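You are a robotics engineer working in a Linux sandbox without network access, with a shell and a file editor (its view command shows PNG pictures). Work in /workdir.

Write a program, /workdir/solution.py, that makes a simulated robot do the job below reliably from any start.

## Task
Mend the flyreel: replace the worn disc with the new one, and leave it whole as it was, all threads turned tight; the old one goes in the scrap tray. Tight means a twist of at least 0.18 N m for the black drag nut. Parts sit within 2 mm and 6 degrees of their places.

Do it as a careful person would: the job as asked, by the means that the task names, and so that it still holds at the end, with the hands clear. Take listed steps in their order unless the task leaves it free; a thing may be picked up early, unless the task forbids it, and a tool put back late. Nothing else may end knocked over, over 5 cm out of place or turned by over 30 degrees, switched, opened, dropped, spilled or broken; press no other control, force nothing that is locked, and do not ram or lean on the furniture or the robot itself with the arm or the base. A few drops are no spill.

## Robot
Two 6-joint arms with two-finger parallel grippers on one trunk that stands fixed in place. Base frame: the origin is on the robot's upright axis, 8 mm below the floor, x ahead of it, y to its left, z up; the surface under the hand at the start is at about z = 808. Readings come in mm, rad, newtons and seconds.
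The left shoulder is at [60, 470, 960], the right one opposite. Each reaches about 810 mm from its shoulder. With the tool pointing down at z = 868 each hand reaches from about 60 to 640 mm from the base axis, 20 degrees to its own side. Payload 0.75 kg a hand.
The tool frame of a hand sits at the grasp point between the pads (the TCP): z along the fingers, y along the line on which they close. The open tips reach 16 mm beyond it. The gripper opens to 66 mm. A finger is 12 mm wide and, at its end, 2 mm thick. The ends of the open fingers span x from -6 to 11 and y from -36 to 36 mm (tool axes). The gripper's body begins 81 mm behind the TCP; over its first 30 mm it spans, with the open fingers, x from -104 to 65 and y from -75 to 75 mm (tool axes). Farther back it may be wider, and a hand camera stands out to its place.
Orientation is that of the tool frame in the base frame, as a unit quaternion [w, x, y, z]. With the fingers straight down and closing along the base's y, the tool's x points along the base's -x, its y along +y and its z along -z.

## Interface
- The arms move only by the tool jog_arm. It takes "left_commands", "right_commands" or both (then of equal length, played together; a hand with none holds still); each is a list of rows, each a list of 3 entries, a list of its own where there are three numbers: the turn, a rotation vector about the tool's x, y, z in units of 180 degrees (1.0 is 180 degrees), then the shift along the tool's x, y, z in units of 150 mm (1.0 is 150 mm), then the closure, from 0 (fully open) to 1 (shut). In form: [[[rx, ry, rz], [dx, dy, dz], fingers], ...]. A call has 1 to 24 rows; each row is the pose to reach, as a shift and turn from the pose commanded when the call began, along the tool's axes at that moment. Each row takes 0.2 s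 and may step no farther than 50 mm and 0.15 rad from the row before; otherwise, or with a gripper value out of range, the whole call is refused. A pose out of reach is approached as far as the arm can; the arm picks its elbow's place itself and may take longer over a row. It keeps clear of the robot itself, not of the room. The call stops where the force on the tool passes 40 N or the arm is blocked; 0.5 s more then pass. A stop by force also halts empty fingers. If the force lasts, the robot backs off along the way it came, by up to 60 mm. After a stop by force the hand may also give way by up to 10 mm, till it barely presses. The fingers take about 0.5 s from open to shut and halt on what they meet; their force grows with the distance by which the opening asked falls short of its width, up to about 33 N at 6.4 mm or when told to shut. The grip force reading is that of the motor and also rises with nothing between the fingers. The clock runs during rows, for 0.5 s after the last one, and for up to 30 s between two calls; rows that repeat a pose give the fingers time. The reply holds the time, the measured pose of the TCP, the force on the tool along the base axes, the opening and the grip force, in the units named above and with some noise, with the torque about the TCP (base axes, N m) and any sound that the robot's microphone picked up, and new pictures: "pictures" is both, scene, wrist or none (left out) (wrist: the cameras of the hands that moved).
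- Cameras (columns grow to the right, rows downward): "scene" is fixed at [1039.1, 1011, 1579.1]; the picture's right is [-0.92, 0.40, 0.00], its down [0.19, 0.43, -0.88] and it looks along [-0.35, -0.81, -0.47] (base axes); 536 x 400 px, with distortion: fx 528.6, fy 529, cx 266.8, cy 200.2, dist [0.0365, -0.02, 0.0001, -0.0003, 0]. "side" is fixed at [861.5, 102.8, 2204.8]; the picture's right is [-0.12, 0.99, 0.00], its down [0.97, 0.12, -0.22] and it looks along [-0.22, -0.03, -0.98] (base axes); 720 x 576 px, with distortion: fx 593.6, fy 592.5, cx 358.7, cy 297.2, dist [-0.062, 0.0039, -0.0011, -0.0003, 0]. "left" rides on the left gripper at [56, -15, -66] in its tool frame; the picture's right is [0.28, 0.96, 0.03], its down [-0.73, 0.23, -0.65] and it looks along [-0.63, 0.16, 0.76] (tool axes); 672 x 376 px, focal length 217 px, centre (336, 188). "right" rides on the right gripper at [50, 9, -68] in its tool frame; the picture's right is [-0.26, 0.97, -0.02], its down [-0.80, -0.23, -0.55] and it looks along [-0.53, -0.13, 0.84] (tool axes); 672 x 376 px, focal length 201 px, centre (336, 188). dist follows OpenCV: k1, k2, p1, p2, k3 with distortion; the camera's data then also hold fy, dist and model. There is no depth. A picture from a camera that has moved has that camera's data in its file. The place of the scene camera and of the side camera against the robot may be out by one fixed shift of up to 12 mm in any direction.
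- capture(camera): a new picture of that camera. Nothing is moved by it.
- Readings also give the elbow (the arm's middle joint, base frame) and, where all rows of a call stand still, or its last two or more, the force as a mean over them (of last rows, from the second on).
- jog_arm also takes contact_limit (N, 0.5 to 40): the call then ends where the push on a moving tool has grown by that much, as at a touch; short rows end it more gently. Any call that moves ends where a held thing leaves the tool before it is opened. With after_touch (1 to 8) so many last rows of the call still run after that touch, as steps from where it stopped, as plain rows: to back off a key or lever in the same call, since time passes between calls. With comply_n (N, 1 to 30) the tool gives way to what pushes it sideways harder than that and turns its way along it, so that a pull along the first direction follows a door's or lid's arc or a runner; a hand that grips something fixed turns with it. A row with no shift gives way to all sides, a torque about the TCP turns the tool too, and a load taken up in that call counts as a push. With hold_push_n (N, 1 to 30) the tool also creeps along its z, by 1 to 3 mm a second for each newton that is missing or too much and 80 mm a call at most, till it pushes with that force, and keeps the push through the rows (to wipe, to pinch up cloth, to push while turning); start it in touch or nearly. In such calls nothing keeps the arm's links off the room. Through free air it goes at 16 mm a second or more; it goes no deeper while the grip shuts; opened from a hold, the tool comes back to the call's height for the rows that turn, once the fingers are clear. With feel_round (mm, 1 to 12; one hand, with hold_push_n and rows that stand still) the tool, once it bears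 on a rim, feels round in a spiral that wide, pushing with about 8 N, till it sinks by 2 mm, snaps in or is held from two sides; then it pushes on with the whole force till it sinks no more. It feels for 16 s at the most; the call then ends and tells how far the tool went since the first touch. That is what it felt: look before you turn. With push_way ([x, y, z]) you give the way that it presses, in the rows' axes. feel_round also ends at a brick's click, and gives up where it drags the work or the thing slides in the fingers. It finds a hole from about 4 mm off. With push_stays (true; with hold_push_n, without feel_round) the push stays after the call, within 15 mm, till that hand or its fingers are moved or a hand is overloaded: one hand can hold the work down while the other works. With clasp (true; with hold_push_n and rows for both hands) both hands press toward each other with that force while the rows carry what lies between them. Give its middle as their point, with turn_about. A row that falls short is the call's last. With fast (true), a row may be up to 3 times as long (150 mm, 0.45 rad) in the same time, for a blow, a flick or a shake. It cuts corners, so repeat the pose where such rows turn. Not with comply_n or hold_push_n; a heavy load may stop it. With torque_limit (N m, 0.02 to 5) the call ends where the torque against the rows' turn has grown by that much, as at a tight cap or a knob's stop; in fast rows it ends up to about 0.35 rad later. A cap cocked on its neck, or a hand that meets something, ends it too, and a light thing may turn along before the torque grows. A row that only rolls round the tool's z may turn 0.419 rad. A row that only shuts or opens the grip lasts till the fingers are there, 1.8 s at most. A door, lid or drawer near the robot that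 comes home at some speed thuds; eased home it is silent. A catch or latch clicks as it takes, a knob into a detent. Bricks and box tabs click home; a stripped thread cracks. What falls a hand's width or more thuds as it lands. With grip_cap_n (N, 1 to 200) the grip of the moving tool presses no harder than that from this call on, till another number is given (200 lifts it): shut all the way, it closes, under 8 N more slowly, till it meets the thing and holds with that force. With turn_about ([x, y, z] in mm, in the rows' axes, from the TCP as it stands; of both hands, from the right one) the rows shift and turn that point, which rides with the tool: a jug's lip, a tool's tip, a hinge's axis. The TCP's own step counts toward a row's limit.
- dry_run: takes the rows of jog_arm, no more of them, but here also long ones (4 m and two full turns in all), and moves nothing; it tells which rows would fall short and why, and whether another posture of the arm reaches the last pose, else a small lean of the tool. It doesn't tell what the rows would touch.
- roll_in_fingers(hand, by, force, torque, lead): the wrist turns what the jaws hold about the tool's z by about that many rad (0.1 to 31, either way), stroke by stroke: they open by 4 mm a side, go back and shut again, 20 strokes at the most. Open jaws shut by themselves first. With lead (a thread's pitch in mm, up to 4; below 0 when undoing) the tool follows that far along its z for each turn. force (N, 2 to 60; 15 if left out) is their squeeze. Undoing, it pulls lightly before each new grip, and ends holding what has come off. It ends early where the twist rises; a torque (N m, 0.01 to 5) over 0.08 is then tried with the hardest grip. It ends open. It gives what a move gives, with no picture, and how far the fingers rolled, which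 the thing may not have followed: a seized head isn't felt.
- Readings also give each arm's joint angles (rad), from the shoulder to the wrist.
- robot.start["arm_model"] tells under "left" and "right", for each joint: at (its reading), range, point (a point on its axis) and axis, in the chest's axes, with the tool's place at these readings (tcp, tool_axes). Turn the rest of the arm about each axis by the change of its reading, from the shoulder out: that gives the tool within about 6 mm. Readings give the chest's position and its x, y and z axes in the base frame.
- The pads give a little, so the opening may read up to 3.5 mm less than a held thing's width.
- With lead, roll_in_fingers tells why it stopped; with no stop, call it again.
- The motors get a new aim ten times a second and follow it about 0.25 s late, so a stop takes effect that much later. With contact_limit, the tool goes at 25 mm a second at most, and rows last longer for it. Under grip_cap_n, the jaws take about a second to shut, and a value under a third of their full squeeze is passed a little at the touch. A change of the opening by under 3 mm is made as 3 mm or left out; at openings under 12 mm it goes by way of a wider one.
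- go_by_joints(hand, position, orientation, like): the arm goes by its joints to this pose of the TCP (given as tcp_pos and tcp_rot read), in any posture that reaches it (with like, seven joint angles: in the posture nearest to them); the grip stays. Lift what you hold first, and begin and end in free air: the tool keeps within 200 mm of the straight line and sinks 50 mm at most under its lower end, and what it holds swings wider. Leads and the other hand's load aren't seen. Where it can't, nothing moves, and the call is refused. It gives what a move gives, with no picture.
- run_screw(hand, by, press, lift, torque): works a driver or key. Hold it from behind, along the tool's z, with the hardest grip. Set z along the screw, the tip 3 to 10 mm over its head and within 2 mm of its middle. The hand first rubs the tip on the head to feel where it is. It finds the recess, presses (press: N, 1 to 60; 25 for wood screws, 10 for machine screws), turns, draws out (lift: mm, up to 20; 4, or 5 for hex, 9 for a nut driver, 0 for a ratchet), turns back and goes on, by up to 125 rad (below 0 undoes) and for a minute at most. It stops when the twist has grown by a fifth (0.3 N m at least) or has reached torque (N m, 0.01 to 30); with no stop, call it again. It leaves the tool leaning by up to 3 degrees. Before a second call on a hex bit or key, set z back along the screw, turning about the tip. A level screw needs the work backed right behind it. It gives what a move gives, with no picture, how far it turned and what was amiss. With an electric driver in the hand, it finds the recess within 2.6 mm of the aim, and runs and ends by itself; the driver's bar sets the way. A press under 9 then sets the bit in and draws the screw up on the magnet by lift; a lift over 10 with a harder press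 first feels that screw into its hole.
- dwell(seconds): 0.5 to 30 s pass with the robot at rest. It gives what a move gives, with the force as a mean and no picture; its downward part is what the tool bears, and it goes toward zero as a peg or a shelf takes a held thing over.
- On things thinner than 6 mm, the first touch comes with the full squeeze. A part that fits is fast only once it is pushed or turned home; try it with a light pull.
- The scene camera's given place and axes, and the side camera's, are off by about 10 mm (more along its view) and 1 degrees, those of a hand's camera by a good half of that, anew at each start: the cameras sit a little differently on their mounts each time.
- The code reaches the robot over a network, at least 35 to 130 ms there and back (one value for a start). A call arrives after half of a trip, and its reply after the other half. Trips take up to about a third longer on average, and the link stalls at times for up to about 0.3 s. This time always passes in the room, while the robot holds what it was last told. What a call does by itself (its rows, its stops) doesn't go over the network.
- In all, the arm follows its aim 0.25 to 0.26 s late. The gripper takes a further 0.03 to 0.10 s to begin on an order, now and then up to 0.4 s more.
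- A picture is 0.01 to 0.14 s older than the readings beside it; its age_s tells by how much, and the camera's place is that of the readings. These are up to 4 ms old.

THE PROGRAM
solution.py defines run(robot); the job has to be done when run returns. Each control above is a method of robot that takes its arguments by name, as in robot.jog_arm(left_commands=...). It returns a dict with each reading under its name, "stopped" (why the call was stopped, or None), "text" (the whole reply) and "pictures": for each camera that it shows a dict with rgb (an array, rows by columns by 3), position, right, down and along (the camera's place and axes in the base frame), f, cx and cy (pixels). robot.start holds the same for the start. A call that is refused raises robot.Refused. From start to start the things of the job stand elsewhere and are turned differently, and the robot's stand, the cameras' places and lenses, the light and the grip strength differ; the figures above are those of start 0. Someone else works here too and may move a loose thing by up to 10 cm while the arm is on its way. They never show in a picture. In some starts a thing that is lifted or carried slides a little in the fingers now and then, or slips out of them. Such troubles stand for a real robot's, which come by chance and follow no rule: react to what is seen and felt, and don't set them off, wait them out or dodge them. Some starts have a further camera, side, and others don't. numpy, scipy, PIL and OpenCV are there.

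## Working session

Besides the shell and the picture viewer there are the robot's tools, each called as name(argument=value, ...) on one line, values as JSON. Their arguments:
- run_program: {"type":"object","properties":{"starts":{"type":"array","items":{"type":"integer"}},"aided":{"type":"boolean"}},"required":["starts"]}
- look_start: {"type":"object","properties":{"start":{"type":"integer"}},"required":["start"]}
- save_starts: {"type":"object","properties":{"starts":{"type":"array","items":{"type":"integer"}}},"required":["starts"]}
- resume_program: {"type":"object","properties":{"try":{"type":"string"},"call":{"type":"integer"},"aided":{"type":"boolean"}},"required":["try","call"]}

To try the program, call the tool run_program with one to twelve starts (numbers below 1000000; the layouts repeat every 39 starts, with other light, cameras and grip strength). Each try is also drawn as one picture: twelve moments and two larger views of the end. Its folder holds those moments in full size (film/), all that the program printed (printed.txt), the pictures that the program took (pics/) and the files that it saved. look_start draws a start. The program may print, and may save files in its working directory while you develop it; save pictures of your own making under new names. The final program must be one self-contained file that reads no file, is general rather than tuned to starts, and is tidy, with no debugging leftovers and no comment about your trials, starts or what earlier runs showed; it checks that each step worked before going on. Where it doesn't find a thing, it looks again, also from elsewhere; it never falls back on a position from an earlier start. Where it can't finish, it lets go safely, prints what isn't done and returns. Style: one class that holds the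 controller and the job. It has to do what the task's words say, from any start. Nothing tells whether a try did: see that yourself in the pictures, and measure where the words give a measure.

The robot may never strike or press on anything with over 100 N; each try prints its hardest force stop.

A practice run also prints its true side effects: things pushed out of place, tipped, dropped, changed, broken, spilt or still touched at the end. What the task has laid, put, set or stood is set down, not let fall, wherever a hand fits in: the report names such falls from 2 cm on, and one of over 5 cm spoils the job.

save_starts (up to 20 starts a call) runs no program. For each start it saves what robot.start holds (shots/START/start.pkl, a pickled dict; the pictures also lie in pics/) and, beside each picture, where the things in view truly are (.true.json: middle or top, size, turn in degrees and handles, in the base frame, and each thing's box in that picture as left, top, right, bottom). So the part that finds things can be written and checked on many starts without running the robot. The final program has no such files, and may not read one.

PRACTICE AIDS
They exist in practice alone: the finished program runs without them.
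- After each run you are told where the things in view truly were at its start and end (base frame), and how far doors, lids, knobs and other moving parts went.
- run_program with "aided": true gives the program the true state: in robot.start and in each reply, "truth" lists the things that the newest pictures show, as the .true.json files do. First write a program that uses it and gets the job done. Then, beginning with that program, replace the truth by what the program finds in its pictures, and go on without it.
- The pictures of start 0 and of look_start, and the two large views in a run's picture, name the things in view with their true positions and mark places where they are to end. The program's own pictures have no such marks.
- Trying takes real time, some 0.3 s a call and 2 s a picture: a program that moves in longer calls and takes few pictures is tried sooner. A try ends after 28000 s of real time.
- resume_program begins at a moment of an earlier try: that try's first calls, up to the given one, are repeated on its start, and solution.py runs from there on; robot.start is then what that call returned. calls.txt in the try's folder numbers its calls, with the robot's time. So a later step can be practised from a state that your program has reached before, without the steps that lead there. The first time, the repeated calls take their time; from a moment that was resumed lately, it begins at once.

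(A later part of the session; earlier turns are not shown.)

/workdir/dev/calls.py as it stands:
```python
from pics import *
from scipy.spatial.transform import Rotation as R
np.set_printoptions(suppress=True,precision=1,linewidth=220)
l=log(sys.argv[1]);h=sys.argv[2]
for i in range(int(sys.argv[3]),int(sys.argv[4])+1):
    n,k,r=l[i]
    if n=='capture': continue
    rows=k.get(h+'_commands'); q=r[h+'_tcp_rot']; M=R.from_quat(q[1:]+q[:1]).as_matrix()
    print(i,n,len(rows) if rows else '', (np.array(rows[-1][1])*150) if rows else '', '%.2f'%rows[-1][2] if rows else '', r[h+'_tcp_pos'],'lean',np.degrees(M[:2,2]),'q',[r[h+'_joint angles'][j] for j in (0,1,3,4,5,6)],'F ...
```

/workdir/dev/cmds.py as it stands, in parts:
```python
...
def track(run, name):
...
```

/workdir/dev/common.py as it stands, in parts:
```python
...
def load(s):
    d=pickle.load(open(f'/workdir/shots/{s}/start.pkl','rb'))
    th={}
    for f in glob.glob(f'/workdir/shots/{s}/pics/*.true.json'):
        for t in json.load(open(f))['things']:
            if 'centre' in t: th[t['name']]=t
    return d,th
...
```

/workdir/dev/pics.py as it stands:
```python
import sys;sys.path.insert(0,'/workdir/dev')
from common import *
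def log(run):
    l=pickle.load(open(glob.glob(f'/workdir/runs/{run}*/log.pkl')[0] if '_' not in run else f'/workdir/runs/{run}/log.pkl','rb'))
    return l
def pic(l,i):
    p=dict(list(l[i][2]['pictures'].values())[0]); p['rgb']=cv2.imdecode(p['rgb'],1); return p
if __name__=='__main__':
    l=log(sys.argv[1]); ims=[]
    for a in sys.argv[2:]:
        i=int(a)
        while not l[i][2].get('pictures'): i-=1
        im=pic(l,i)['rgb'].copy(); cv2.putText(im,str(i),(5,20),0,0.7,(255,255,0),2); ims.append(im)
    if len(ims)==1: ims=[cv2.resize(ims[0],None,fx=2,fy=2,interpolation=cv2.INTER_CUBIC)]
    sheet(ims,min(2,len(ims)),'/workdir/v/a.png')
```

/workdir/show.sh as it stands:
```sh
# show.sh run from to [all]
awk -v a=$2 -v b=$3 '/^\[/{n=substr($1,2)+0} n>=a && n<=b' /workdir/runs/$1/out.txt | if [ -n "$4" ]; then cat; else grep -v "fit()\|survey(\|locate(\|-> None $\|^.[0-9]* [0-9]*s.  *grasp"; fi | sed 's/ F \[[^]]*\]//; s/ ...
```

```bash
cd /workdir; sh show.sh 032_start11 60 100; python dev/calls.py 032_start11 right 66 99 | cut -c1-210
```

```text
0.04 [71] sight_reel(.) -> None [-0.8 -0.8 -0.8] tcp 869.3 tilt 0.3
[71] gauge_nut(.) -> 47.99 
[99] grip_nut(-2.85) !!! ("the fingers don't get level with the drag nut")
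 TRUE new 395,-181,805 y76 t0; spool 430,-18,835 y4 t0; nut 430,-19,861 y-29 t0; frame 438,-18,832 y-175 t0; tray 368,126,808 y-58 t0
Trouble: the fingers don't get level with the drag nut
[100 132s] empty_hand()
 TRUE new 395,-181,805 y76 t0; spool 430,-18,835 y4 t0; nut 430,-19,861 y-29 t0; frame 438,-18,832 y-175 t0; tray 368,126,808 y-58 t0
66 jog_arm 1 [-0.1 -0.   0. ] 0.38 [431.6, -17.5, 896.1] lean [2.9 0.7] q [0.894, 0.941, 0.607, -0.03, 1.553, -0.066] F [2.2, 2.0, 1.7] Tz -0.01 w 40.9
67 jog_arm 1 [0. 0. 0.] 0.38 [431.6, -17.5, 896.1] lean [2.9 0.7] q [0.894, 0.941, 0.607, -0.03, 1.553, -0.066] F [3.0, 3.2, 2.6] Tz -0.01 w 40.9
68 jog_arm 1 [0. 0. 0.] 0.38 [431.6, -17.5, 896.1] lean [2.9 0.7] q [0.894, 0.941, 0.607, -0.03, 1.553, -0.066] F [1.9, 2.9, 3.0] Tz -0.01 w 40.9
69 jog_arm 3 [-0.   0.7 22.4] 0.38 [431.9, -18.3, 873.0] lean [ 0.9 -2. ] q [0.894, 1.038, 0.494, -0.035, 1.627, -0.066] F [-11.7, -15.6, -0.7] Tz -0.01 w 40.9
70 jog_arm 9 [0. 0. 0.] 0.38 [431.7, -18.7, 869.2] lean [ 0.6 -2.3] q [0.894, 1.049, 0.485, -0.033, 1.632, 2.845] F [-2.9, -3.7, -1.0] Tz 0.02 w 40.9
72 jog_arm 1 [ 1.7 -1.8 -7.7] 0.38 [432.5, -17.3, 878.1] lean [ 0.9 -2. ] q [0.894, 1.054, 0.447, -0.033, 1.658, 2.848] F [5.8, 6.3, 1.3] Tz 0.03 w 40.9
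73 jog_arm 1 [-1.6 -0.6  4. ] 0.38 [431.2, -17.5, 875.0] lean [ 0.6 -2.1] q [0.894, 1.052, 0.457, -0.03, 1.653, 2.848] F [6.0, 8.2, 2.7] Tz -0.03 w 40.9
74 jog_arm 1 [-0.3  2.1 -3.4] 0.38 [430.2, -18.4, 876.7] lean [ 0.4 -2.4] q [0.894, 1.054, 0.45, -0.03, 1.665, 2.848] F [-10.3, -13.4, -1.8] Tz 0.02 w 40.9
75 jog_arm 1 [-0.3 -0.2  3.5] 0.38 [431.1, -17.3, 876.5] lean [ 0.6 -2.1] q [0.894, 1.054, 0.452, -0.03, 1.658, 2.848] F [4.8, 5.8, 2.6] Tz -0.05 w 40.9
76 jog_arm 1 [0. 0. 0.] 0.38 [431.1, -17.3, 876.5] lean [ 0.6 -2.1] q [0.894, 1.054, 0.452, -0.03, 1.656, 2.848] F [4.7, 6.9, 2.0] Tz -0.03 w 40.9
77 jog_arm 1 [-0. -0.  0.] 0.38 [431.1, -17.3, 876.5] lean [ 0.6 -2.1] q [0.894, 1.054, 0.452, -0.03, 1.656, 2.848] F [4.8, 6.8, 2.6] Tz -0.04 w 40.9
78 jog_arm 1 [ 2.3  0.2 -5. ] 0.38 [431.3, -16.9, 878.3] lean [ 0.6 -1.9] q [0.894, 1.058, 0.438, -0.03, 1.665, 2.848] F [-10.1, -13.0, -1.6] Tz 0.0 w 40.9
79 jog_arm 1 [0. 0. 0.] 1.00 [431.3, -16.7, 878.5] lean [ 0.6 -1.9] q [0.894, 1.058, 0.438, -0.03, 1.665, 2.848] F [-11.9, -15.1, 0.1] Tz 0.0 w 25.8
80 jog_arm 1 [-0.8 -0.6  4.7] 1.00 [431.4, -16.6, 878.5] lean [ 0.6 -1.9] q [0.894, 1.059, 0.433, -0.03, 1.667, 2.848] F [-4.4, -5.9, 1.6] Tz 0.02 w 25.8
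81 jog_arm 1 [0. 0. 0.] 0.38 [431.3, -17.2, 876.3] lean [ 0.5 -2.2] q [0.894, 1.063, 0.435, -0.03, 1.669, 2.85] F [-13.1, -16.0, -1.4] Tz 0.02 w 40.7
82 jog_arm 1 [-1.4  0.4  0.2] 0.38 [431.3, -17.2, 876.0] lean [ 0.5 -2.2] q [0.894, 1.061, 0.438, -0.03, 1.665, 2.85] F [5.1, 6.6, 2.6] Tz 0.01 w 40.7
83 jog_arm 1 [-0.4 -0.1  0.1] 0.38 [430.8, -19.0, 876.3] lean [ 0.3 -2.7] q [0.894, 1.066, 0.428, -0.033, 1.681, 2.848] F [-13.0, -15.0, -1.1] Tz -0.04 w 40.7
84 jog_arm 1 [ 0.8 -0.2 -6.5] 0.38 [430.4, -18.5, 867.4] lean [ 0.5 -2.2] q [0.894, 1.038, 0.513, -0.03, 1.613, 2.85] F [16.3, 22.0, 0.0] Tz 0.02 w 40.7
85 jog_arm 1 [0.7 0.8 2.6] 0.38 [430.9, -18.5, 871.0] lean [ 0.7 -2. ] q [0.894, 1.038, 0.499, -0.031, 1.625, 2.85] F [-3.8, -5.4, -3.6] Tz 0.01 w 40.7
86 jog_arm 1 [-0.2 -0.3  4. ] 0.38 [431.7, -17.1, 878.0] lean [ 1.  -1.7] q [0.894, 1.042, 0.469, -0.031, 1.642, 2.85] F [-0.3, -1.4, 3.1] Tz -0.02 w 40.7
87 jog_arm 1 [0. 0. 0.] 1.00 [431.7, -16.9, 878.1] lean [ 1.  -1.7] q [0.895, 1.044, 0.468, -0.033, 1.644, 2.85] F [-10.4, -14.0, 2.3] Tz 0.03 w 26.0
88 jog_arm 1 [ 0.2 -0.3 -0.4] 1.00 [431.7, -16.9, 878.1] lean [ 1.  -1.7] q [0.895, 1.044, 0.468, -0.033, 1.644, 2.85] F [-10.6, -14.8, 2.6] Tz 0.02 w 26.0
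89 jog_arm 1 [0. 0. 0.] 0.38 [431.9, -16.9, 877.8] lean [ 1.  -1.8] q [0.895, 1.044, 0.466, -0.033, 1.644, 2.85] F [-10.3, -13.2, 0.4] Tz 0.0 w 40.9
90 jog_arm 1 [-1.7  0.7 -0.1] 0.38 [430.9, -18.0, 876.9] lean [ 0.5 -2.3] q [0.895, 1.054, 0.45, -0.031, 1.662, 2.85] F [-12.7, -16.0, -2.0] Tz -0.01 w 40.9
91 jog_arm 1 [ 0.4 -1.  -0.1] 0.38 [431.0, -17.9, 876.7] lean [ 0.6 -2.2] q [0.895, 1.052, 0.454, -0.031, 1.658, 2.85] F [4.9, 6.4, 3.0] Tz -0.03 w 40.9
92 jog_arm 1 [-0.4  0.9  0.2] 0.38 [431.0, -17.8, 876.6] lean [ 0.6 -2.2] q [0.895, 1.054, 0.452, -0.031, 1.658, 2.85] F [-5.8, -5.6, -0.6] Tz 0.01 w 40.9
93 jog_arm 1 [ 0.  0. -0.] 0.38 [431.0, -17.8, 876.6] lean [ 0.6 -2.2] q [0.895, 1.054, 0.452, -0.031, 1.658, 2.85] F [-6.3, -7.5, 0.6] Tz -0.01 w 40.9
94 jog_arm 1 [-0. -0.  0.] 0.38 [431.0, -17.8, 876.6] lean [ 0.6 -2.2] q [0.895, 1.054, 0.452, -0.031, 1.658, 2.85] F [-6.6, -6.9, -0.2] Tz -0.03 w 40.9
95 jog_arm 1 [-0. -0.  0.] 0.38 [431.0, -17.8, 876.6] lean [ 0.6 -2.2] q [0.895, 1.054, 0.452, -0.031, 1.658, 2.85] F [-5.1, -6.9, 0.2] Tz -0.05 w 40.9
96 jog_arm 1 [ 2.  -0.5 -5.1] 0.38 [431.8, -17.0, 879.5] lean [ 0.7 -2. ] q [0.895, 1.061, 0.428, -0.031, 1.672, 2.848] F [-12.2, -13.2, -1.3] Tz -0.02 w 40.9
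97 jog_arm 1 [0. 0. 0.] 1.00 [432.1, -16.8, 879.8] lean [ 0.8 -2. ] q [0.894, 1.059, 0.431, -0.031, 1.669, 2.85] F [9.8, 13.0, 6.0] Tz 0.0 w 25.8
98 jog_arm 1 [-0.2  0.1  3.5] 1.00 [432.1, -16.7, 879.9] lean [ 0.8 -2.1] q [0.895, 1.063, 0.422, -0.033, 1.674, 2.85] F [-9.9, -11.2, 0.2] Tz 0.02 w 25.8
99 jog_arm 1 [0. 0. 0.] 0.38 [431.7, -16.4, 877.5] lean [ 0.5 -2.2] q [0.895, 1.077, 0.403, -0.03, 1.684, 2.85] F [4.8, 6.3, 2.5] Tz -0.01 w 40.7
```

```bash
cd /workdir; sh show.sh 032_start14 300 336; python dev/calls.py 032_start14 left 322 334 | cut -c1-190; sh show.sh 032_start38 640 857 | grep -v sight_reel | head -70
```

```text
[305 391s] look_around(left, [426.4 -9.5 820.2])
[313 400s] hunt(worn disc)
 TRUE new 379,-188,817 y168 t0; spool 321,-24,841 y-43 t0; nut 321,-24,871 y-85 t0; frame 326,-29,837 y135 t0; tray 396,120,821 y-73 t0
Trouble: row 12 steps farther than a row can; nothing moved
[334 437s] empty_hand()
 TRUE new 379,-188,817 y168 t0; spool 321,-24,841 y-43 t0; nut 321,-24,871 y-85 t0; frame 326,-29,837 y135 t0; tray 396,120,821 y-73 t0
[335 437s] carry(worn disc, tray)
322 jog_arm    [229.2, 397.8, 1081.1] lean [ 2.2 -0.8] q [0.407, -0.602, 2.04, -0.003, 1.665, 0.45] F [5.1, -3.1, 3.2] Tz 0.03 w 66.0
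324 jog_arm    [229.2, 397.8, 1081.1] lean [ 2.2 -0.8] q [0.407, -0.602, 2.04, -0.003, 1.665, 0.45] F [5.9, -2.4, 2.4] Tz 0.05 w 66.0
325 jog_arm    [229.2, 397.8, 1081.1] lean [ 2.2 -0.8] q [0.407, -0.602, 2.04, -0.003, 1.665, 0.45] F [4.1, -3.9, 3.0] Tz 0.01 w 66.0
327 jog_arm    [229.2, 397.8, 1081.1] lean [ 2.2 -0.8] q [0.407, -0.602, 2.04, -0.003, 1.665, 0.45] F [4.5, -3.5, 3.5] Tz 0.01 w 66.0
329 jog_arm    [229.2, 397.8, 1081.1] lean [ 2.2 -0.8] q [0.407, -0.602, 2.04, -0.003, 1.665, 0.45] F [6.1, -2.8, 3.3] Tz 0.04 w 66.0
330 jog_arm 16 [  -3.9 -386.3   -5.9] 0.00 [246.0, 12.3, 1089.4] lean [ 1.3 -0.1] q [1.192, 0.574, 0.623, -0.017, 1.934, 1.227] F [-5.4, 15.2, -9.0] Tz -0.01 w 66.0
332 jog_arm 4 [0. 0. 0.] 0.00 [246.6, 12.0, 1089.1] lean [1.1 0.1] q [1.192, 0.583, 0.609, -0.021, 1.944, 0.002] F [-6.7, 15.1, -9.3] Tz -0.01 w 66.0
333 jog_arm 24 [-8.1 25.1 -8.1] 0.00 [273.8, 11.5, 1090.7] lean [ 42.5 -38.3] q [1.37, 0.093, 2.096, -2.279, 0.899, 0.145] F [1.2, -10.6, -3.9] Tz 0.24 w 66.0
[642] check_hold(right) -> . [-4.9 0.1 14.9] [-0. -0.2]
[646] lower(right, [414.4 -16. 882.7], 4) -> 1.14 at [414.7 -16.1 883.8] w 24.3
0.33 [648] is_caught() -> True 
 TRUE new 417,-12,828 y-160 t0; spool 417,-11,848 y-6 t0; nut 417,-11,877 y-63 t0; worn 367,158,822 y-174 t0; frame 424,-12,844 y177 t0; tray 374,155,821 y-93 t0
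[656 689s] tighten()
[658] gauge_nut(.) -> 52.59 
[675] gauge_nut(.) -> 52.48 
[678] grip_nut(2.85) -> 52.48 at [420.2 -9.7 893.3] w 25.3 lean [0.4 0.4]
[679] pull_tight() -> 0.00 
[683] gauge_nut(.) -> 51.73 
[703] grip_nut(2.85) !!! ('the fingers missed the drag nut')
 TRUE new 412,-11,832 y-163 t5; spool 411,-11,852 y-9 t5; nut 408,-10,881 y-37 t5; worn 367,158,822 y-174 t0; frame 418,-12,849 y173 t5; tray 374,155,821 y-93 t0
Trouble: the fingers missed the drag nut
[704 733s] empty_hand()
 TRUE new 412,-11,832 y-163 t5; spool 411,-11,852 y-9 t5; nut 408,-10,881 y-37 t5; worn 367,158,822 y-174 t0; frame 418,-12,849 y173 t5; tray 374,155,821 y-93 t0
[711 740s] tighten()
[713] gauge_nut(.) -> 51.44 
[725] gauge_nut(.) -> 52.78 
[729] ## jog_arm stopped in row 1 (right hand): the held thing left the tool; the commanded pose is now the measured one []
[729] grip_nut(2.85) !!! ('the fingers slid off')
 TRUE new 412,-13,834 y-163 t8; spool 410,-15,854 y-9 t8; nut 408,-17,883 y-28 t8; worn 367,158,822 y-174 t0; frame 418,-15,851 y173 t8; tray 374,155,821 y-93 t0
Trouble: the fingers slid off
[730 755s] empty_hand()
 TRUE new 412,-13,834 y-163 t8; spool 410,-15,854 y-9 t8; nut 408,-17,883 y-28 t8; worn 367,158,822 y-174 t0; frame 418,-15,851 y173 t8; tray 374,155,821 y-93 t0
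[738 762s] tighten()
[741] gauge_nut(.) -> 51.30 
[755] gauge_nut(.) -> 52.45 
[770] grip_nut(2.85) -> 52.45 at [413.8 -9.6 888.3] w 25.1 lean [0.5 0.5]
[771] pull_tight() -> 0.00 
[775] gauge_nut(.) -> 52.24 
[779] grip_nut(2.85) -> 52.24 at [417.7 -9. 891.2] w 25.6 lean [0.4 0.6]
[780] pull_tight() -> 0.00 
[784] gauge_nut(.) -> 51.41 
[799] grip_nut(2.85) -> 51.41 at [416. -11.5 893.3] w 25.3 lean [0.2 0.3]
[800] pull_tight() -> 0.00 
[804] gauge_nut(.) -> 49.59 
[819] grip_nut(2.85) -> 49.59 at [417.5 -16.2 885.2] w 25.3 lean [0.2 0.4]
[820] pull_tight() -> 0.00 
[824] gauge_nut(.) -> 48.81 
[829] grip_nut(2.85) -> 48.81 at [417.3 -14. 885. ] w 25.5 lean [0. 0.2]
0.03 0.05 0.02 -0.01 0.02 0.01 -0.02 0.01 0.02 0.02 -0.02 0.00 0.09 0.11 0.23 0.27 [846] pull_tight() -> 0.25 
[854] gauge_nut(.) -> 47.58 
The drag nut is tight: 0.25 N m.
 TRUE new 415,-13,828 y145 t0; spool 416,-13,848 y-50 t0; nut 416,-13,872 y166 t0; worn 367,158,822 y-174 t0; frame 419,-19,844 y122 t0; tray 374,155,821 y-93 t0
The reel is mended.
[855 882s] empty_hand()
 TRUE new 415,-13,828 y145 t0; spool 416,-13,848 y-50 t0; nut 416,-13,872 y166 t0; worn 367,158,822 y-174 t0; frame 419,-19,844 y122 t0; tray 374,155,821 y-93 t0
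real 948.7381687164307 cpu 20.795713807
```

```bash
cd /workdir; sh show.sh 032_start7 320 385; python dev/calls.py 032_start7 left 340 349 | cut -c1-200; sh show.sh 032_start16 315 375 | grep -v sight_reel
```

```text
[327 406s] carry(spool, reel)
[331] sight_reel(.) -> None [-2. 1.1 -1.9] tcp 904.8 tilt 0.9
[347] grasp(left, spool, 0.07) -> None w 30.6 in hand [ 1.7 0.1 45.5]
[347 431s] thread_on(left)
[348] ## jog_arm stopped in row 8 (left hand): the held thing left the tool; the commanded pose is now the measured one []
[348] thread_on(left) !!! ('the spool slipped out of the fingers')
 TRUE new 396,21,812 y-62 t0; spool 294,126,818 y-7 t0; nut 289,26,803 y15 t0; worn 415,186,806 y-167 t0; tray 418,183,805 y-95 t0; frame 403,21,829 y178 t0
Trouble: the spool slipped out of the fingers
[349 434s] empty_hand()
 TRUE new 396,21,812 y-62 t0; spool 294,126,818 y-7 t0; nut 289,26,803 y15 t0; worn 415,186,806 y-167 t0; tray 418,183,805 y-95 t0; frame 403,21,829 y178 t0
[350 434s] carry(spool, reel)
[354] sight_reel(.) -> None [-1.8 1.3 -2.2] tcp 905.0 tilt 0.6
[364] grasp(left, spool, 0.07) -> None w 30.6 in hand [ 2.7 0.3 47.5]
[364 447s] thread_on(left)
[367] check_hold(left) -> . [ 2.4 0.3 47. ] [-4.3 0. ]
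[372] lower(left, [389.1 25. 881. ]) -> -1.68 at [389. 24.1 879.3] w 30.3
[373] lower(left, [390.4 23.8 866.3]) -> -3.54 at [389.4 24. 862.8] w 30.3
[374] lower(left, [390.4 23.8 856.8]) -> 0.79 at [389.8 23.3 857.6] w 30.3
 TRUE new 395,22,812 y-63 t0; spool 395,22,833 y-1 t0; nut 289,26,803 y15 t0; worn 415,186,806 y-167 t0; frame 402,21,829 y177 t0; tray 418,183,805 y-95 t0
[382 466s] turn_spool()
 TRUE new 395,22,812 y-63 t0; spool 395,22,833 y-1 t0; nut 289,26,803 y15 t0; worn 415,186,806 y-167 t0; frame 402,21,829 y177 t0; tray 418,183,805 y-95 t0
[385 467s] carry(drag nut, reel)
340 jog_arm 4 [ 8.5 -0.9 27.3] 0.31 [287.8, 124.0, 841.9] lean [ 3.4 -5. ] q [0.99, 0.337, 1.89, 0.0, 0.808, -0.026] F [0.9, -0.4, 3.8] Tz 0.03 w 45.0
341 jog_arm 1 [-5.6  0.9 -7.1] 0.31 [288.3, 123.7, 841.5] lean [ 3.5 -5.2] q [0.99, 0.337, 1.892, -0.002, 0.803, -0.024] F [1.3, -1.9, -3.4] Tz -0.03 w 45.0
342 jog_arm 1 [-0.   0.   0.4] 0.31 [288.4, 123.4, 841.6] lean [ 3.6 -5.4] q [0.99, 0.337, 1.892, -0.002, 0.801, -0.024] F [0.7, -2.1, -0.7] Tz -0.02 w 45.0
343 jog_arm 1 [-0. -0. -0.] 0.31 [288.4, 123.4, 841.6] lean [ 3.6 -5.4] q [0.99, 0.337, 1.892, -0.002, 0.801, -0.024] F [0.6, -1.8, -2.2] Tz 0.0 w 45.0
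344 jog_arm 1 [0. 0. 0.] 0.31 [288.4, 123.4, 841.6] lean [ 3.6 -5.4] q [0.99, 0.337, 1.892, -0.002, 0.801, -0.024] F [1.9, -2.2, -0.8] Tz 0.0 w 45.0
345 jog_arm 1 [ 1.4  0.9 -0. ] 0.31 [288.5, 123.3, 841.7] lean [ 3.6 -5.4] q [0.99, 0.337, 1.892, -0.002, 0.801, -0.026] F [2.0, -4.7, -1.3] Tz -0.03 w 45.0
346 jog_arm 1 [0. 0. 0.] 1.00 [288.9, 123.5, 841.7] lean [ 3.9 -5.3] q [0.99, 0.337, 1.892, -0.009, 0.801, -0.023] F [0.8, 0.3, 0.6] Tz 0.03 w 30.6
348 jog_arm 10 [-12.5   0.8 -84.4] 1.00 [290.7, 123.4, 903.6] lean [ 4.3 -5.7] q [0.988, 0.225, 1.82, -0.01, 0.972, -0.024] F [-1.0, 0.7, -0.1] Tz 0.0 w 0.0
[324] grasp(left, drag nut, 0.00) !!! ('the drag nut is no longer under the hand')
 TRUE new 398,118,809 y100 t0; spool 398,117,829 y6 t0; nut 282,186,801 y96 t0; worn 409,276,803 y-157 t0; frame 405,118,826 y-176 t0; tray 411,275,803 y-81 t0
Trouble: the drag nut is no longer under the hand
[325 383s] empty_hand()
 TRUE new 398,118,809 y100 t0; spool 398,117,829 y6 t0; nut 282,186,801 y96 t0; worn 409,276,803 y-157 t0; frame 405,118,826 y-176 t0; tray 411,275,803 y-81 t0
[326 383s] carry(drag nut, reel)
[334 392s] look_around(left, [292.7 104.4 793.8])
[341] scan(.., drag nut, 793.03) -> [286.9 184. 794.3] 
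 TRUE new 398,118,809 y100 t0; spool 398,117,829 y6 t0; nut 282,186,801 y96 t0; worn 409,276,803 y-157 t0; frame 405,118,826 y-176 t0; tray 411,275,803 y-81 t0
[342 400s] carry(drag nut, reel)
[357] grasp(left, drag nut, 0.00) -> None w 24.8 in hand [ 1.4 0.1 20.2]
[357 412s] thread_on(left)
[360] check_hold(left) -> . [ 0.5 -0.5 20.4] [0.3 0.1]
[366] lower(left, [403.6 114.5 871.4], 4) -> 2.83 at [403.8 113. 874.3] w 24.8
-0.00 0.18 [369] is_caught() -> True 
 TRUE new 399,115,809 y103 t0; spool 399,115,829 y8 t0; nut 399,115,860 y104 t0; worn 409,276,803 y-157 t0; frame 406,116,826 y-174 t0; tray 411,275,803 y-81 t0
```

```bash
cd /workdir; sh show.sh 032_start38 36 45 | grep calib;  sh show.sh 032_start38 620 690 all | grep -v "^.[0-9]*. fit" | cut -c1-120; python dev/calls.py 032_start38 right 676 703 | cut -c1-200
```

```text
[42] calibrate(left) -> None scale 1.007 spool [417.8 -10.8 824.6] [-1.2 -0.2 -0.2 3.5 0.2 1.6] [6.6 0.5] [-0.9 -0.1 -0. 1.9 0.5 0.3] [6.1 1.6]
[621 659s] grasp(right, drag nut, 0.00)
[639] grasp(right, drag nut, 0.00) -> None w 24.4 in hand [-4.8 0.4 15. ]
[639 673s] thread_on(right)
[642] check_hold(right) -> . [-4.9 0.1 14.9] [-0. -0.2]
[642] sight_reel(.) -> None [-0.3 -1.3 -0.4] tcp 898.9 tilt 0.1
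[646] lower(right, [414.4 -16. 882.7], 4) -> 1.14 at [414.7 -16.1 883.8] w 24.3
0.33 [648] is_caught() -> True 
 TRUE new 417,-12,828 y-160 t0; spool 417,-11,848 y-6 t0; nut 417,-11,877 y-63 t0; worn 367,158,822 y-174 t0; frame 424,
[650] carry(drag nut, reel) -> None 
[651 684s] locate(right, drag nut)
[656 689s] tighten()
[658] sight_reel(.) -> None [ 0.1 -0.4 -0.7] tcp 921.2 tilt 0.2
[658] gauge_nut(.) -> 52.59 
0.03 -0.01 -0.00 0.04 -0.01 -0.01 [675] fit() -> share 0.88 seen 0.74 [418. -11.4 824.5] tilt 0.4 
[675] sight_reel(.) -> None [ 0.3 -0.6 -0.1] tcp 891.8 tilt 0.4
[675] gauge_nut(.) -> 52.48 
[678] grip_nut(2.85) -> 52.48 at [420.2 -9.7 893.3] w 25.3 lean [0.4 0.4]
[679] pull_tight() -> 0.00 
[683] sight_reel(.) -> None [-0.6 1.3 -0.1] tcp 890.2 tilt 0.5
[683] gauge_nut(.) -> 51.73 
676 jog_arm 1 [ 1.9  0.3 -2.7] 0.39 [418.8, -6.1, 894.0] lean [ 1.9 -0.8] q [0.925, 1.009, 0.48, -0.037, 1.642, -2.833] F [7.6, 7.5, 2.0] Tz -0.01 w 40.0
677 jog_arm 1 [0. 0. 0.] 1.00 [418.7, -6.6, 892.8] lean [ 1.9 -1. ] q [0.925, 1.009, 0.485, -0.037, 1.641, -2.831] F [-1.5, -1.3, -0.4] Tz -0.02 w 25.3
678 jog_arm 1 [-3.6 -0.1 14.5] 1.00 [418.9, -6.6, 892.6] lean [ 2.2 -0.4] q [0.923, 0.988, 0.525, -0.035, 1.611, -2.848] F [7.9, 10.4, 14.8] Tz -0.05 w 25.3
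679 jog_arm 17 [0. 0. 0.] 1.00 [416.5, -3.9, 891.6] lean [ 2.4 -0.1] q [0.93, 0.981, 0.545, -0.035, 1.592, 2.836] F [-4.5, -5.3, 6.8] Tz 0.03 w 25.3
680 jog_arm 1 [ 4.6 -0.7 -8.3] 1.00 [416.4, -3.8, 891.6] lean [ 2.3 -0.3] q [0.93, 0.986, 0.532, -0.035, 1.602, 2.838] F [-7.8, -10.7, 0.3] Tz 0.0 w 25.3
681 jog_arm 1 [0. 0. 0.] 0.39 [417.0, -3.8, 887.3] lean [ 2.4 -0.2] q [0.93, 0.986, 0.546, -0.038, 1.587, 2.838] F [-1.4, -2.7, 0.1] Tz -0.02 w 40.4
682 jog_arm 17 [0. 0. 0.] 0.39 [417.2, -3.1, 889.6] lean [ 2.4 -0.2] q [0.93, 0.995, 0.524, -0.035, 1.602, -2.847] F [-10.9, -14.3, -1.5] Tz -0.01 w 40.4
684 jog_arm 1 [-0.9  2.4 -4.7] 0.39 [417.9, -5.2, 894.2] lean [ 2.5 -0.9] q [0.93, 0.997, 0.504, -0.045, 1.625, -2.847] F [-10.8, -14.1, -2.2] Tz -0.03 w 40.4
685 jog_arm 1 [-0.3  0.8  2.5] 0.39 [417.6, -6.0, 892.9] lean [ 1.7 -0.8] q [0.925, 1.002, 0.497, -0.033, 1.634, -2.852] F [-12.6, -16.4, -2.0] Tz 0.01 w 40.4
686 jog_arm 1 [-0.6 -2.3 -0.1] 0.39 [417.9, -6.2, 892.9] lean [ 1.7 -0.8] q [0.923, 1.004, 0.497, -0.031, 1.634, -2.852] F [0.3, 0.2, 2.6] Tz -0.03 w 40.4
687 jog_arm 1 [ 0.1  0.3 -0. ] 0.39 [417.5, -6.3, 892.9] lean [ 1.6 -0.9] q [0.925, 1.004, 0.497, -0.033, 1.635, -2.852] F [-11.7, -16.1, -1.6] Tz 0.01 w 40.4
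688 jog_arm 1 [-0.1 -0.3 -0. ] 0.39 [416.2, -5.6, 892.7] lean [ 1.6 -0.9] q [0.929, 1.004, 0.497, -0.033, 1.635, -2.848] F [-6.6, -9.6, -0.6] Tz 0.02 w 40.4
689 jog_arm 1 [0.7 2.2 0.1] 0.39 [416.2, -5.6, 892.5] lean [ 1.6 -0.9] q [0.929, 1.005, 0.494, -0.033, 1.637, -2.848] F [-11.9, -16.3, -2.2] Tz 0.0 w 40.4
690 jog_arm 1 [ 1.7 -2.4 -5.5] 0.39 [417.3, -3.7, 894.7] lean [ 1.9 -0.7] q [0.929, 1.019, 0.459, -0.035, 1.653, -2.848] F [6.0, 8.4, 1.5] Tz 0.02 w 40.4
691 jog_arm 1 [0. 0. 0.] 1.00 [417.3, -4.4, 893.9] lean [ 1.8 -1. ] q [0.929, 1.019, 0.463, -0.035, 1.653, -2.848] F [-11.6, -15.3, 0.1] Tz 0.02 w 25.3
692 jog_arm 1 [0.1 0.  5.3] 1.00 [417.5, -4.1, 892.1] lean [ 1.7 -1.1] q [0.929, 1.033, 0.44, -0.035, 1.665, -2.848] F [-11.1, -15.0, -0.3] Tz -0.02 w 25.3
693 jog_arm 1 [0. 0. 0.] 0.39 [417.7, -4.8, 888.2] lean [ 1.7 -1.4] q [0.929, 1.033, 0.452, -0.038, 1.656, -2.848] F [3.4, 3.2, 0.2] Tz 0.0 w 40.4
694 jog_arm 1 [-1.2  2.4 -6.4] 0.39 [415.2, -6.0, 885.0] lean [ 1.4 -1.1] q [0.929, 1.002, 0.527, -0.03, 1.614, -2.848] F [14.6, 20.5, -0.5] Tz 0.0 w 40.4
695 jog_arm 1 [1.1 0.3 2.8] 0.39 [417.4, -4.8, 896.5] lean [ 2.1 -0.5] q [0.927, 0.998, 0.492, -0.035, 1.635, -2.848] F [-12.4, -15.3, -1.3] Tz 0.01 w 40.4
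696 jog_arm 1 [-2.  -0.2  4.1] 0.39 [416.6, -4.4, 895.5] lean [ 1.8 -0.5] q [0.927, 1.0, 0.494, -0.031, 1.634, -2.848] F [-3.7, -4.2, 0.6] Tz -0.03 w 40.4
697 jog_arm 1 [ 0.2  0.6 -0. ] 0.39 [416.6, -4.4, 895.5] lean [ 1.8 -0.5] q [0.927, 1.0, 0.494, -0.031, 1.634, -2.848] F [-2.0, -2.3, 2.1] Tz -0.03 w 40.4
698 jog_arm 1 [ 0. -0.  0.] 0.39 [416.6, -4.4, 895.5] lean [ 1.8 -0.5] q [0.927, 1.0, 0.494, -0.031, 1.634, -2.848] F [-1.1, -2.6, 1.1] Tz -0.06 w 40.4
699 jog_arm 1 [ 0. -0.  0.] 0.39 [416.6, -4.4, 895.5] lean [ 1.8 -0.5] q [0.927, 1.0, 0.494, -0.031, 1.634, -2.848] F [-1.9, -1.9, 1.3] Tz -0.03 w 40.4
700 jog_arm 1 [ 2.5 -3.5 -8.5] 0.39 [418.1, -3.2, 899.6] lean [ 2.3 -0.1] q [0.929, 1.004, 0.473, -0.033, 1.641, -2.848] F [-2.0, -3.3, -0.8] Tz 0.0 w 40.4
701 jog_arm 1 [0. 0. 0.] 1.00 [421.3, -3.8, 902.2] lean [2.5 0.2] q [0.923, 1.009, 0.454, -0.033, 1.649, -2.848] F [-9.9, -14.0, -1.2] Tz 0.0 w 0.0
702 jog_arm 1 [3.  2.6 0.1] 1.00 [421.9, -3.0, 902.4] lean [2.5 0.1] q [0.923, 1.023, 0.424, -0.035, 1.665, -2.85] F [-10.4, -14.5, -1.3] Tz 0.03 w 0.0
703 jog_arm 1 [0. 0. 0.] 0.39 [421.5, -2.7, 902.5] lean [2.5 0.2] q [0.923, 1.025, 0.424, -0.031, 1.665, -2.848] F [1.3, 2.4, 2.9] Tz -0.07 w 40.0
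```

```bash
cd /workdir; cat dev/cmds.py; cat dev/pics.py; cat dev/off.py
```

```text
# exact commanded joints from a log
from off import *
from off import _Replay
def track(run, name):
    l=log(run); m=ReelMender(_Replay(l,KeyError)); a=m.arms[name=='right']; C=a.pose.copy(); q=a.joints.copy(); out=[]
    for i,(n,k,r) in enumerate(l):
        if n!='jog_arm' or name+'_commands' not in k: continue
        rows=k[name+'_commands']; qs=[]
        for row in rows:
            P=C@step(np.r_[np.array(row[1])*150,np.array(row[0])*np.pi]); q=inverse(a,P,q); qs.append(q)
        C=P; m.read(r)
        if r['stopped']: C=a.pose.copy(); q=a.joints.copy()
        out.append(Bag(i=i,aim=q.copy(),rows=np.array(qs),q=a.joints.copy(),t=r['time'],closure=rows[-1][2],stopped=r['stopped'],F=np.r_[r[name+'_ft_force'],r[name+'_ft_torque']],J=forward(a,a.joints)[1],text=r['text']))
    return out
def plot(x,y,c=None,W=600,H=330,title=''):
    im=np.full((H,W,3),255,np.uint8); x=np.array(x,float); y=np.array(y,float)
    x0,x1=np.percentile(x,[.5,99.5]); y0,y1=np.percentile(y,[.5,99.5])
    X=lambda v:int(40+(v-x0)/(x1-x0)*(W-50)); Y=lambda v:int(H-20-(v-y0)/(y1-y0)*(H-30))
    def ticks(a,b):
        s=10**np.floor(np.log10((b-a)/2)); s*=2 if (b-a)/s>10 else 1; return np.arange(np.ceil(a/s),b/s)*s
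    for t in ticks(x0,x1): cv2.line(im,(X(t),0),(X(t),H-20),(220,220,220)); cv2.putText(im,'%g'%t,(X(t)-10,H-5),0,.4,(0,0,0))
    for t in ticks(y0,y1): cv2.line(im,(40,Y(t)),(W,Y(t)),(220,220,220)); cv2.putText(im,'%g'%t,(2,Y(t)+4),0,.4,(0,0,0))
    c=np.zeros(len(x)) if c is None else np.clip(c,0,1)
    for u,v,w in zip(x,y,c): cv2.circle(im,(X(u),Y(v)),2,(int(255*(1-w)),0,int(255*w)),-1)
    cv2.putText(im,title,(50,15),0,.5,(0,120,0)); return im
import sys;sys.path.insert(0,'/workdir/dev')
from common import *
def log(run):
    l=pickle.load(open(glob.glob(f'/workdir/runs/{run}*/log.pkl')[0] if '_' not in run else f'/workdir/runs/{run}/log.pkl','rb'))
    return l
def pic(l,i):
    p=dict(list(l[i][2]['pictures'].values())[0]); p['rgb']=cv2.imdecode(p['rgb'],1); return p
if __name__=='__main__':
    l=log(sys.argv[1]); ims=[]
    for a in sys.argv[2:]:
        i=int(a)
        while not l[i][2].get('pictures'): i-=1
        im=pic(l,i)['rgb'].copy(); cv2.putText(im,str(i),(5,20),0,0.7,(255,255,0),2); ims.append(im)
    if len(ims)==1: ims=[cv2.resize(ims[0],None,fx=2,fy=2,interpolation=cv2.INTER_CUBIC)]
    sheet(ims,min(2,len(ims)),'/workdir/v/a.png')
# offline: rebuild the calibrated controller from a run's log
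import sys;sys.path.insert(0,'/workdir/dev')
from pics import log,pic,sheet,crop,glob,pickle
import io,contextlib
exec(open('/workdir/dev/head.py').read()+open('/workdir/dev/'+__import__('os').environ.get('BODY','body.py')).read())
exec(open('/workdir/dev/resume.py').read().split('def run(')[0])
np.set_printoptions(suppress=True,precision=2,linewidth=200)
def rebuild(run):
    l=log(run); m=ReelMender(_Replay(l,KeyError)); m.get_bearings(); m.log=l; return m
def view_at(m,i):
    l=m.log; m.read(next(x[2] for x in l[i::-1] if x[0]!='capture')); m.robot.n=i-1
    return m.look(m.arms[l[i][1]['camera']=='right'])
def draw(view,pose,form,r=45,z=4,colour=(0,255,0)):
    P=inv(view.pose)@pose; px=project(view,P,facing(P,form))[1]; c=(px.max(0)+px.min(0))/2
    im=crop(view.rgb,c,r,z)
    for p in px: cv2.circle(im,tuple(((p-c+r)*z*8).round().astype(int)),8,colour,-1,cv2.LINE_AA,3)
    return im
def cases(pattern=''): return [c for f in sorted(glob.glob('/workdir/v/views_%s*.pkl'%pattern)) for c in pickle.load(open(f,'rb'))]
def view_of(c):
    v=make_view(dict(c['png'],rgb=cv2.imdecode(c['png']['rgb'],1))); v.pose=c['cam']; mask_fingers(v,c['mount'],c['width']); return v
def rectify(v,pose,z,xs,ys,k=4):
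    g=np.stack(np.meshgrid(np.arange(*xs,1/k),np.arange(*ys,1/k),[z]),-1)[:,:,0]
    return sample(v.rgb,pixels(v,apply(inv(v.pose)@pose,g)))
```

```bash
cd /workdir/dev; cat > sagfit.py <<'E'
from cmds import *
import os
from multiprocessing import Pool
def one(a):
    return [dict(vars(x)) for x in track(*a)]
if __name__=='__main__':
    keys=[(os.path.basename(d),n) for d in sorted(glob.glob('/workdir/runs/%s*'%sys.argv[1])) for n in ('left','right')]
    with Pool(4) as p: D=dict(zip(keys,p.map(one,keys)))
    pickle.dump(D,open('/workdir/v/track_%s.pkl'%sys.argv[1],'wb'))
E
nproc; time python sagfit.py 032; cat > sag2.py <<'E'
import pickle,numpy as np
np.set_printoptions(suppress=True,precision=1,linewidth=200)
D=pickle.load(open('/workdir/v/track_032.pkl','rb'))
# residuals by direction of motion, open fingers, near nut
for k,T in D.items():
    R=[[[],[]] for _ in range(6)]; q3=[]
    for a,b in zip(T,T[1:]):
        if 0.3<a['closure']<0.45 and 0.3<b['closure']<0.45 and abs(b['q'][5])>2.5 and len(b['rows'])==1:
            q3.append(b['q'][2])
            for j in range(6):
                d=b['q'][j]-a['q'][j]
                if abs(d)>(0.0015,0.006,0.006,0.003,0.003,0.003)[j]: R[j][int(d>0)].append(b['aim'][j]-b['q'][j])
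    if len(q3)>8:
        m=np.array([[np.median(x) if len(x)>1 else np.nan for x in r] for r in R])*1e3
        print(k[0][4:],k[1][0],len(q3),'q3 %.2f'%np.mean(q3),'sag',-m.mean(1)[:5],'play',(m[:,1]-m[:,0])[:5]/2)
E
python sag2.py
```

```text
2
start11 r 123 q3 0.48 sag [  nan  34.  -32.9   1.   18.5] play [ nan  8.4 -1.2 -0.3 -4.9]
start14 r 49 q3 0.46 sag [ -0.3  36.9 -27.1  -0.2  14.7] play [ 1.2 11.9 -2.7  1.4 -4.1]
start15 r 31 q3 0.98 sag [  nan   nan -11.4  -8.    7.5] play [ nan  nan  5.3  1.3 -0.1]
start16 l 30 q3 1.36 sag [nan nan nan nan 1.4] play [ nan  nan  nan  nan -0.5]
start18 l 66 q3 0.72 sag [  nan   nan -18.1   nan  10.9] play [ nan  nan  2.7  nan -0.8]
start19 l 33 q3 0.92 sag [  nan   nan -11.5   nan   6.5] play [nan nan 5.4 nan 0.7]
start24 l 83 q3 0.48 sag [  nan   nan -20.9   nan  14.4] play [ nan  nan -8.6  nan -5.6]
start30 r 67 q3 0.62 sag [  nan   nan -16.6   nan  10.7] play [ nan  nan  0.8  nan -3.4]
start33 l 86 q3 0.61 sag [  nan   nan -19.5   1.4  10. ] play [ nan  nan -0.3 -0.4 -2.4]
start38 r 164 q3 0.51 sag [ -0.4  40.8 -29.4  -1.9  14.5] play [ 1.9  9.4 -6.2 -1.1 -6.5]
start7 l 55 q3 0.89 sag [ nan  nan -8.4  nan  4.6] play [ nan  nan  3.5  nan -0.1]
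start9 l 42 q3 1.08 sag [nan nan nan nan  6.] play [nan nan nan nan 3.7]
real	0m11.087s
user	0m19.983s
sys	0m0.723s
```

```bash
cd /workdir/dev; cat > sag3.py <<'E'
import pickle,numpy as np
np.set_printoptions(suppress=True,precision=1,linewidth=200)
D=pickle.load(open('/workdir/v/track_032.pkl','rb'))
# mean (q - aim) after open-finger back rolls
for k,T in D.items():
    st=0; rows=[]
    for a,b in zip(T,T[1:]):
        st+=bool(a['stopped'])
        if 0.3<a['closure']<0.45 and 0.3<b['closure']<0.45 and abs(b['q'][5])>2.5:
            rows.append(np.r_[min(st,1),b['q'][2],(b['q']-b['aim'])*1e3,b['J']@(b['q']-b['aim'])*[1,1,1,1e3,1e3,1e3]])
    rows=np.array(rows)
    if len(rows)>8:
        for s in (0,1):
            r=rows[rows[:,0]==s]
            if len(r)>4: print(k[0][4:],k[1][0],'stopped' if s else '       ',len(r),'q3 %.2f'%r[:,1].mean(),r[:,2:8].mean(0),'sd',r[:,3:7].std(0),'cart',r[:,8:].mean(0))
E
python sag3.py; python - <<'E'
import pickle,numpy as np
for s in (0,1,2,3,4):
    d=pickle.load(open('/workdir/shots/%d/start.pkl'%s,'rb')); print(d['left_tcp_pos'],d['left_tcp_rot'],d['right_tcp_pos'],d['right_tcp_rot'],d['left_joint angles'])
print(d['arm_model']['left'])
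E
```

```text
start11 r         150 q3 0.48 [  0.8  21.  -32.5   1.1  20.5   1. ] sd [ 7.9 12.6  2.3  8. ] cart [-0.5  0.6 -2.6 -6.3  6.5 -0.7]
start14 r         59 q3 0.47 [ -0.2  21.4 -31.8   0.   16.9  -0.1] sd [10.5 14.6  2.2  8.7] cart [ 0.5  0.4 -3.1 -5.1  4.  -0.4]
start15 r         42 q3 0.99 [ 1.   8.1 -9.3 -7.8  6.   3.1] sd [3.3 5.6 1.8 2.8] cart [ 1.1 -0.2 -1.7 -8.5 -2.9 -0.5]
start16 l         46 q3 1.36 [ 1.4  6.8 -2.1 -2.8  3.   0.9] sd [4.  4.1 2.3 2.8] cart [-0.5  0.3 -2.7  7.4  3.4 -1.4]
start18 l         82 q3 0.72 [ -1.1  11.1 -13.8  -2.    8.4   0.2] sd [3.6 8.4 2.7 6.6] cart [ 1.1  0.3 -2.2  5.7  1.7  1.5]
start19 l         48 q3 0.92 [ -0.3  10.2 -10.2  -0.    7.3  -0.7] sd [3.7 7.7 2.2 5.2] cart [ 0.2 -0.1 -2.6  5.6  4.6 -0.7]
start24 l         102 q3 0.48 [  0.4  16.9 -25.5  -2.7  15.6   1.3] sd [ 5.5 13.2  2.3  8. ] cart [ 0.3  0.1 -2.3  7.2  2.4  0.8]
start30 r         81 q3 0.63 [  0.4  11.9 -14.2  -1.4  10.7   2.1] sd [ 2.4 10.8  2.   6.8] cart [-0.1 -0.2 -2.6 -7.5  4.2 -1.1]
start33 l         109 q3 0.61 [ -0.2  14.6 -17.2   0.8   9.3   1.6] sd [ 4.3 11.   2.2  7.1] cart [ 0.2 -0.3 -3.3  4.9  4.8  1.5]
start38 r         153 q3 0.49 [  0.5  21.2 -35.3  -1.8  19.4  -1.3] sd [10.  18.   2.4 10.6] cart [ 0.6  0.7 -1.8 -5.3  1.8  1. ]
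start38 r stopped 40 q3 0.60 [-0.4 10.7  2.1 -3.3  1.2 -2.1] sd [6.4 8.3 3.  5.9] cart [ -0.2  -1.7  -6.8 -13.2   5.8   1.6]
start7 l         34 q3 0.88 [  0.1  11.1 -10.   -2.3   4.8   3. ] sd [4.9 5.7 1.7 5.7] cart [ 0.7 -0.2 -3.3  6.1  1.8  2.7]
start7 l stopped 37 q3 0.89 [-0.9  7.8 -9.3  1.4  5.  -1.8] sd [2.6 7.4 1.9 3.4] cart [ 0.5 -0.4 -1.6  2.   3.1 -0.7]
start9 l         55 q3 1.08 [ 0.   9.1 -9.3 -6.4  7.2  3.3] sd [3.6 7.1 2.5 5.7] cart [ 1.2  0.5 -2.2  9.4 -0.6  1.6]
[326.7, 133.0, 1025.2] [-0.006, 0.001, 1.0, 0.007] [327.5, -129.8, 1025.9] [-0.004, -0.002, 1.0, -0.006] [0.901, 0.257, 0.0, 1.347, 0.0, 1.557, 0.897]
[336.9, 248.0, 1101.2] [-0.005, 0.0, 1.0, 0.006] [346.4, -62.9, 1018.3] [-0.004, -0.002, 1.0, -0.007] [0.677, 0.005, 0.0, 1.426, -0.002, 1.726, 0.674]
[333.1, 252.1, 1080.0] [-0.005, 0.002, 1.0, 0.005] [272.0, -95.7, 1065.7] [-0.004, -0.002, 1.0, -0.007] [0.674, -0.023, 0.0, 1.532, 0.0, 1.648, 0.668]
[346.2, 63.1, 1009.1] [-0.005, 0.003, 1.0, 0.007] [352.5, -223.9, 1074.7] [-0.005, -0.002, 1.0, -0.006] [0.956, 0.525, 0.0, 0.983, 0.002, 1.653, 0.951]
[325.3, 137.6, 1021.8] [-0.005, 0.002, 1.0, 0.007] [323.7, -139.9, 1022.3] [-0.004, -0.002, 1.0, -0.006] [0.897, 0.241, 0.0, 1.382, 0.0, 1.536, 0.894]
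{'at': [0.8978, 0.24086, 0.00017, 1.38213, -0.00052, 1.53624, 0.89361], 'range': [[-3.05433, 3.05433], [-1.81514, 1.22173], [0.0, 0.0], [0.03491, 3.10669], [-3.05433, 3.05433], [-1.8326, 2.19911], [-3.05433, 3.05433]], 'point': [[60.0, 470.0, -48.1], [60.0, 470.0, 0.0], [60.0, 470.0, 0.0], [140.7, 368.8, 277.1], [265.2, 212.7, 266.7], [327.4, 134.6, 261.5], [326.3, 136.0, 156.8]], 'axis': [[0.0, 0.0, -1.0], [0.7819, 0.6234, 0.0], [0.0, 0.0, 0.0], [0.7819, 0.6234, 0.0], [-0.6225, 0.7809, 0.0522], [0.7819, 0.6234, 0.0005], [0.0106, -0.0141, 0.9998]], 'slides': [False, False, False, False, False, False, False], 'tcp': [325.4, 137.4, 61.8], 'tool_axes': [[-0.9999, 0.0033, 0.0099], [0.0035, 0.9999, 0.0141], [-0.0098, 0.0141, -0.9999]]}
```

```bash
cd /workdir/dev; cat > sag4.py <<'E'
import pickle,numpy as np
np.set_printoptions(suppress=True,precision=2,linewidth=200)
D=pickle.load(open('/workdir/v/track_032.pkl','rb'))
for T in D.values():
    for b in T: b['Ji']=np.linalg.inv(b['J'])
def score(play,gain,cart=True,show=False):
    play=np.array(play)*1e-3; gain=np.array(gain); E=[]; S=[]
    for k,T in D.items():
        side=1 if k[1]=='left' else -1
        sag=np.array([0,0,-2.5,5e-3*side,4e-3,0]) if cart else np.array([0,.01,0,0,0,0])
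        for a,b in zip(T,T[1:]):
            if b['stopped'] or b['closure']==1 or a['closure']==1 or ('14' in k[0] and b['i']>300): continue
            s=b['Ji']@sag if cart else sag
            e=a['q']
            for aim in b['rows']: e=e.clip(aim+s-play,aim+s+play)
            r=b['q']-e
            if len(b['rows'])<5 and 0.3<b['closure']<0.6: E.append(np.r_[b['q'][2],b['J']@r,r*1e3])
            d=gain*r.clip(-.02,.02)
            sag=sag+(b['J']@d if cart else d)
        S.append(sag)
    E=np.array(E); o=[]
    for sel in (E[:,0]<.65,E[:,0]>.65):
        e=E[sel]; o+=[np.sqrt((e[:,1:3]**2).sum(1).mean()),np.sqrt((e[:,3]**2).mean()),e[:,3].mean()]
    if show: print(np.array(S)*[1,1,1,1e3,1e3,1e3])
    return np.r_[o,np.sqrt((E[E[:,0]>.65,7:]**2).mean(0))]
P=[3,15,8,2,2,2]
print('joint .08',score(P,[.08]*6,False))
for g in (0,.08,.2,.4,.7): print('cart',g,score(P,[g]*6))
for P in ([2,12,6,1,1,1],[3,15,10,1.5,1.5,1.5],[4,18,12,3,3,3],[5,21,15,4,4,4]): print(P,score(P,[.3]*6))
E
python sag4.py
```

```text
joint .08 [ 1.12  2.97  0.68  1.1   1.7  -0.15  0.95  2.83  6.49  2.38  5.39  2.6 ]
cart 0 [ 1.09  3.74  1.27  1.31  2.   -0.33  1.04  3.18  5.97  4.4   5.53  3.71]
cart 0.08 [ 1.04  2.76  0.02  1.07  1.68 -0.02  0.96  2.66  5.76  2.86  5.14  2.76]
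cart 0.2 [ 1.03  2.76  0.12  1.05  1.62 -0.01  0.97  2.64  5.67  2.5   4.98  2.58]
cart 0.4 [1.06 2.9  0.3  1.06 1.59 0.01 1.02 2.51 5.76 2.29 4.81 2.54]
cart 0.7 [1.11 3.15 0.43 1.12 1.69 0.02 1.12 2.52 6.   2.21 4.92 2.67]
[2, 12, 6, 1, 1, 1] [1.01 2.73 0.14 1.01 1.85 0.13 1.07 3.26 5.53 2.59 5.16 2.81]
[3, 15, 10, 1.5, 1.5, 1.5] [ 1.26  2.96  0.28  1.27  1.71 -0.03  0.99  2.6   5.97  2.47  5.    2.65]
[4, 18, 12, 3, 3, 3] [ 1.26  3.19  0.36  1.37  1.86 -0.17  1.12  2.68  6.61  2.31  4.73  2.48]
[5, 21, 15, 4, 4, 4] [ 1.38  3.43  0.47  1.64  2.32 -0.3   1.29  3.34  7.71  2.32  4.72  2.53]
```

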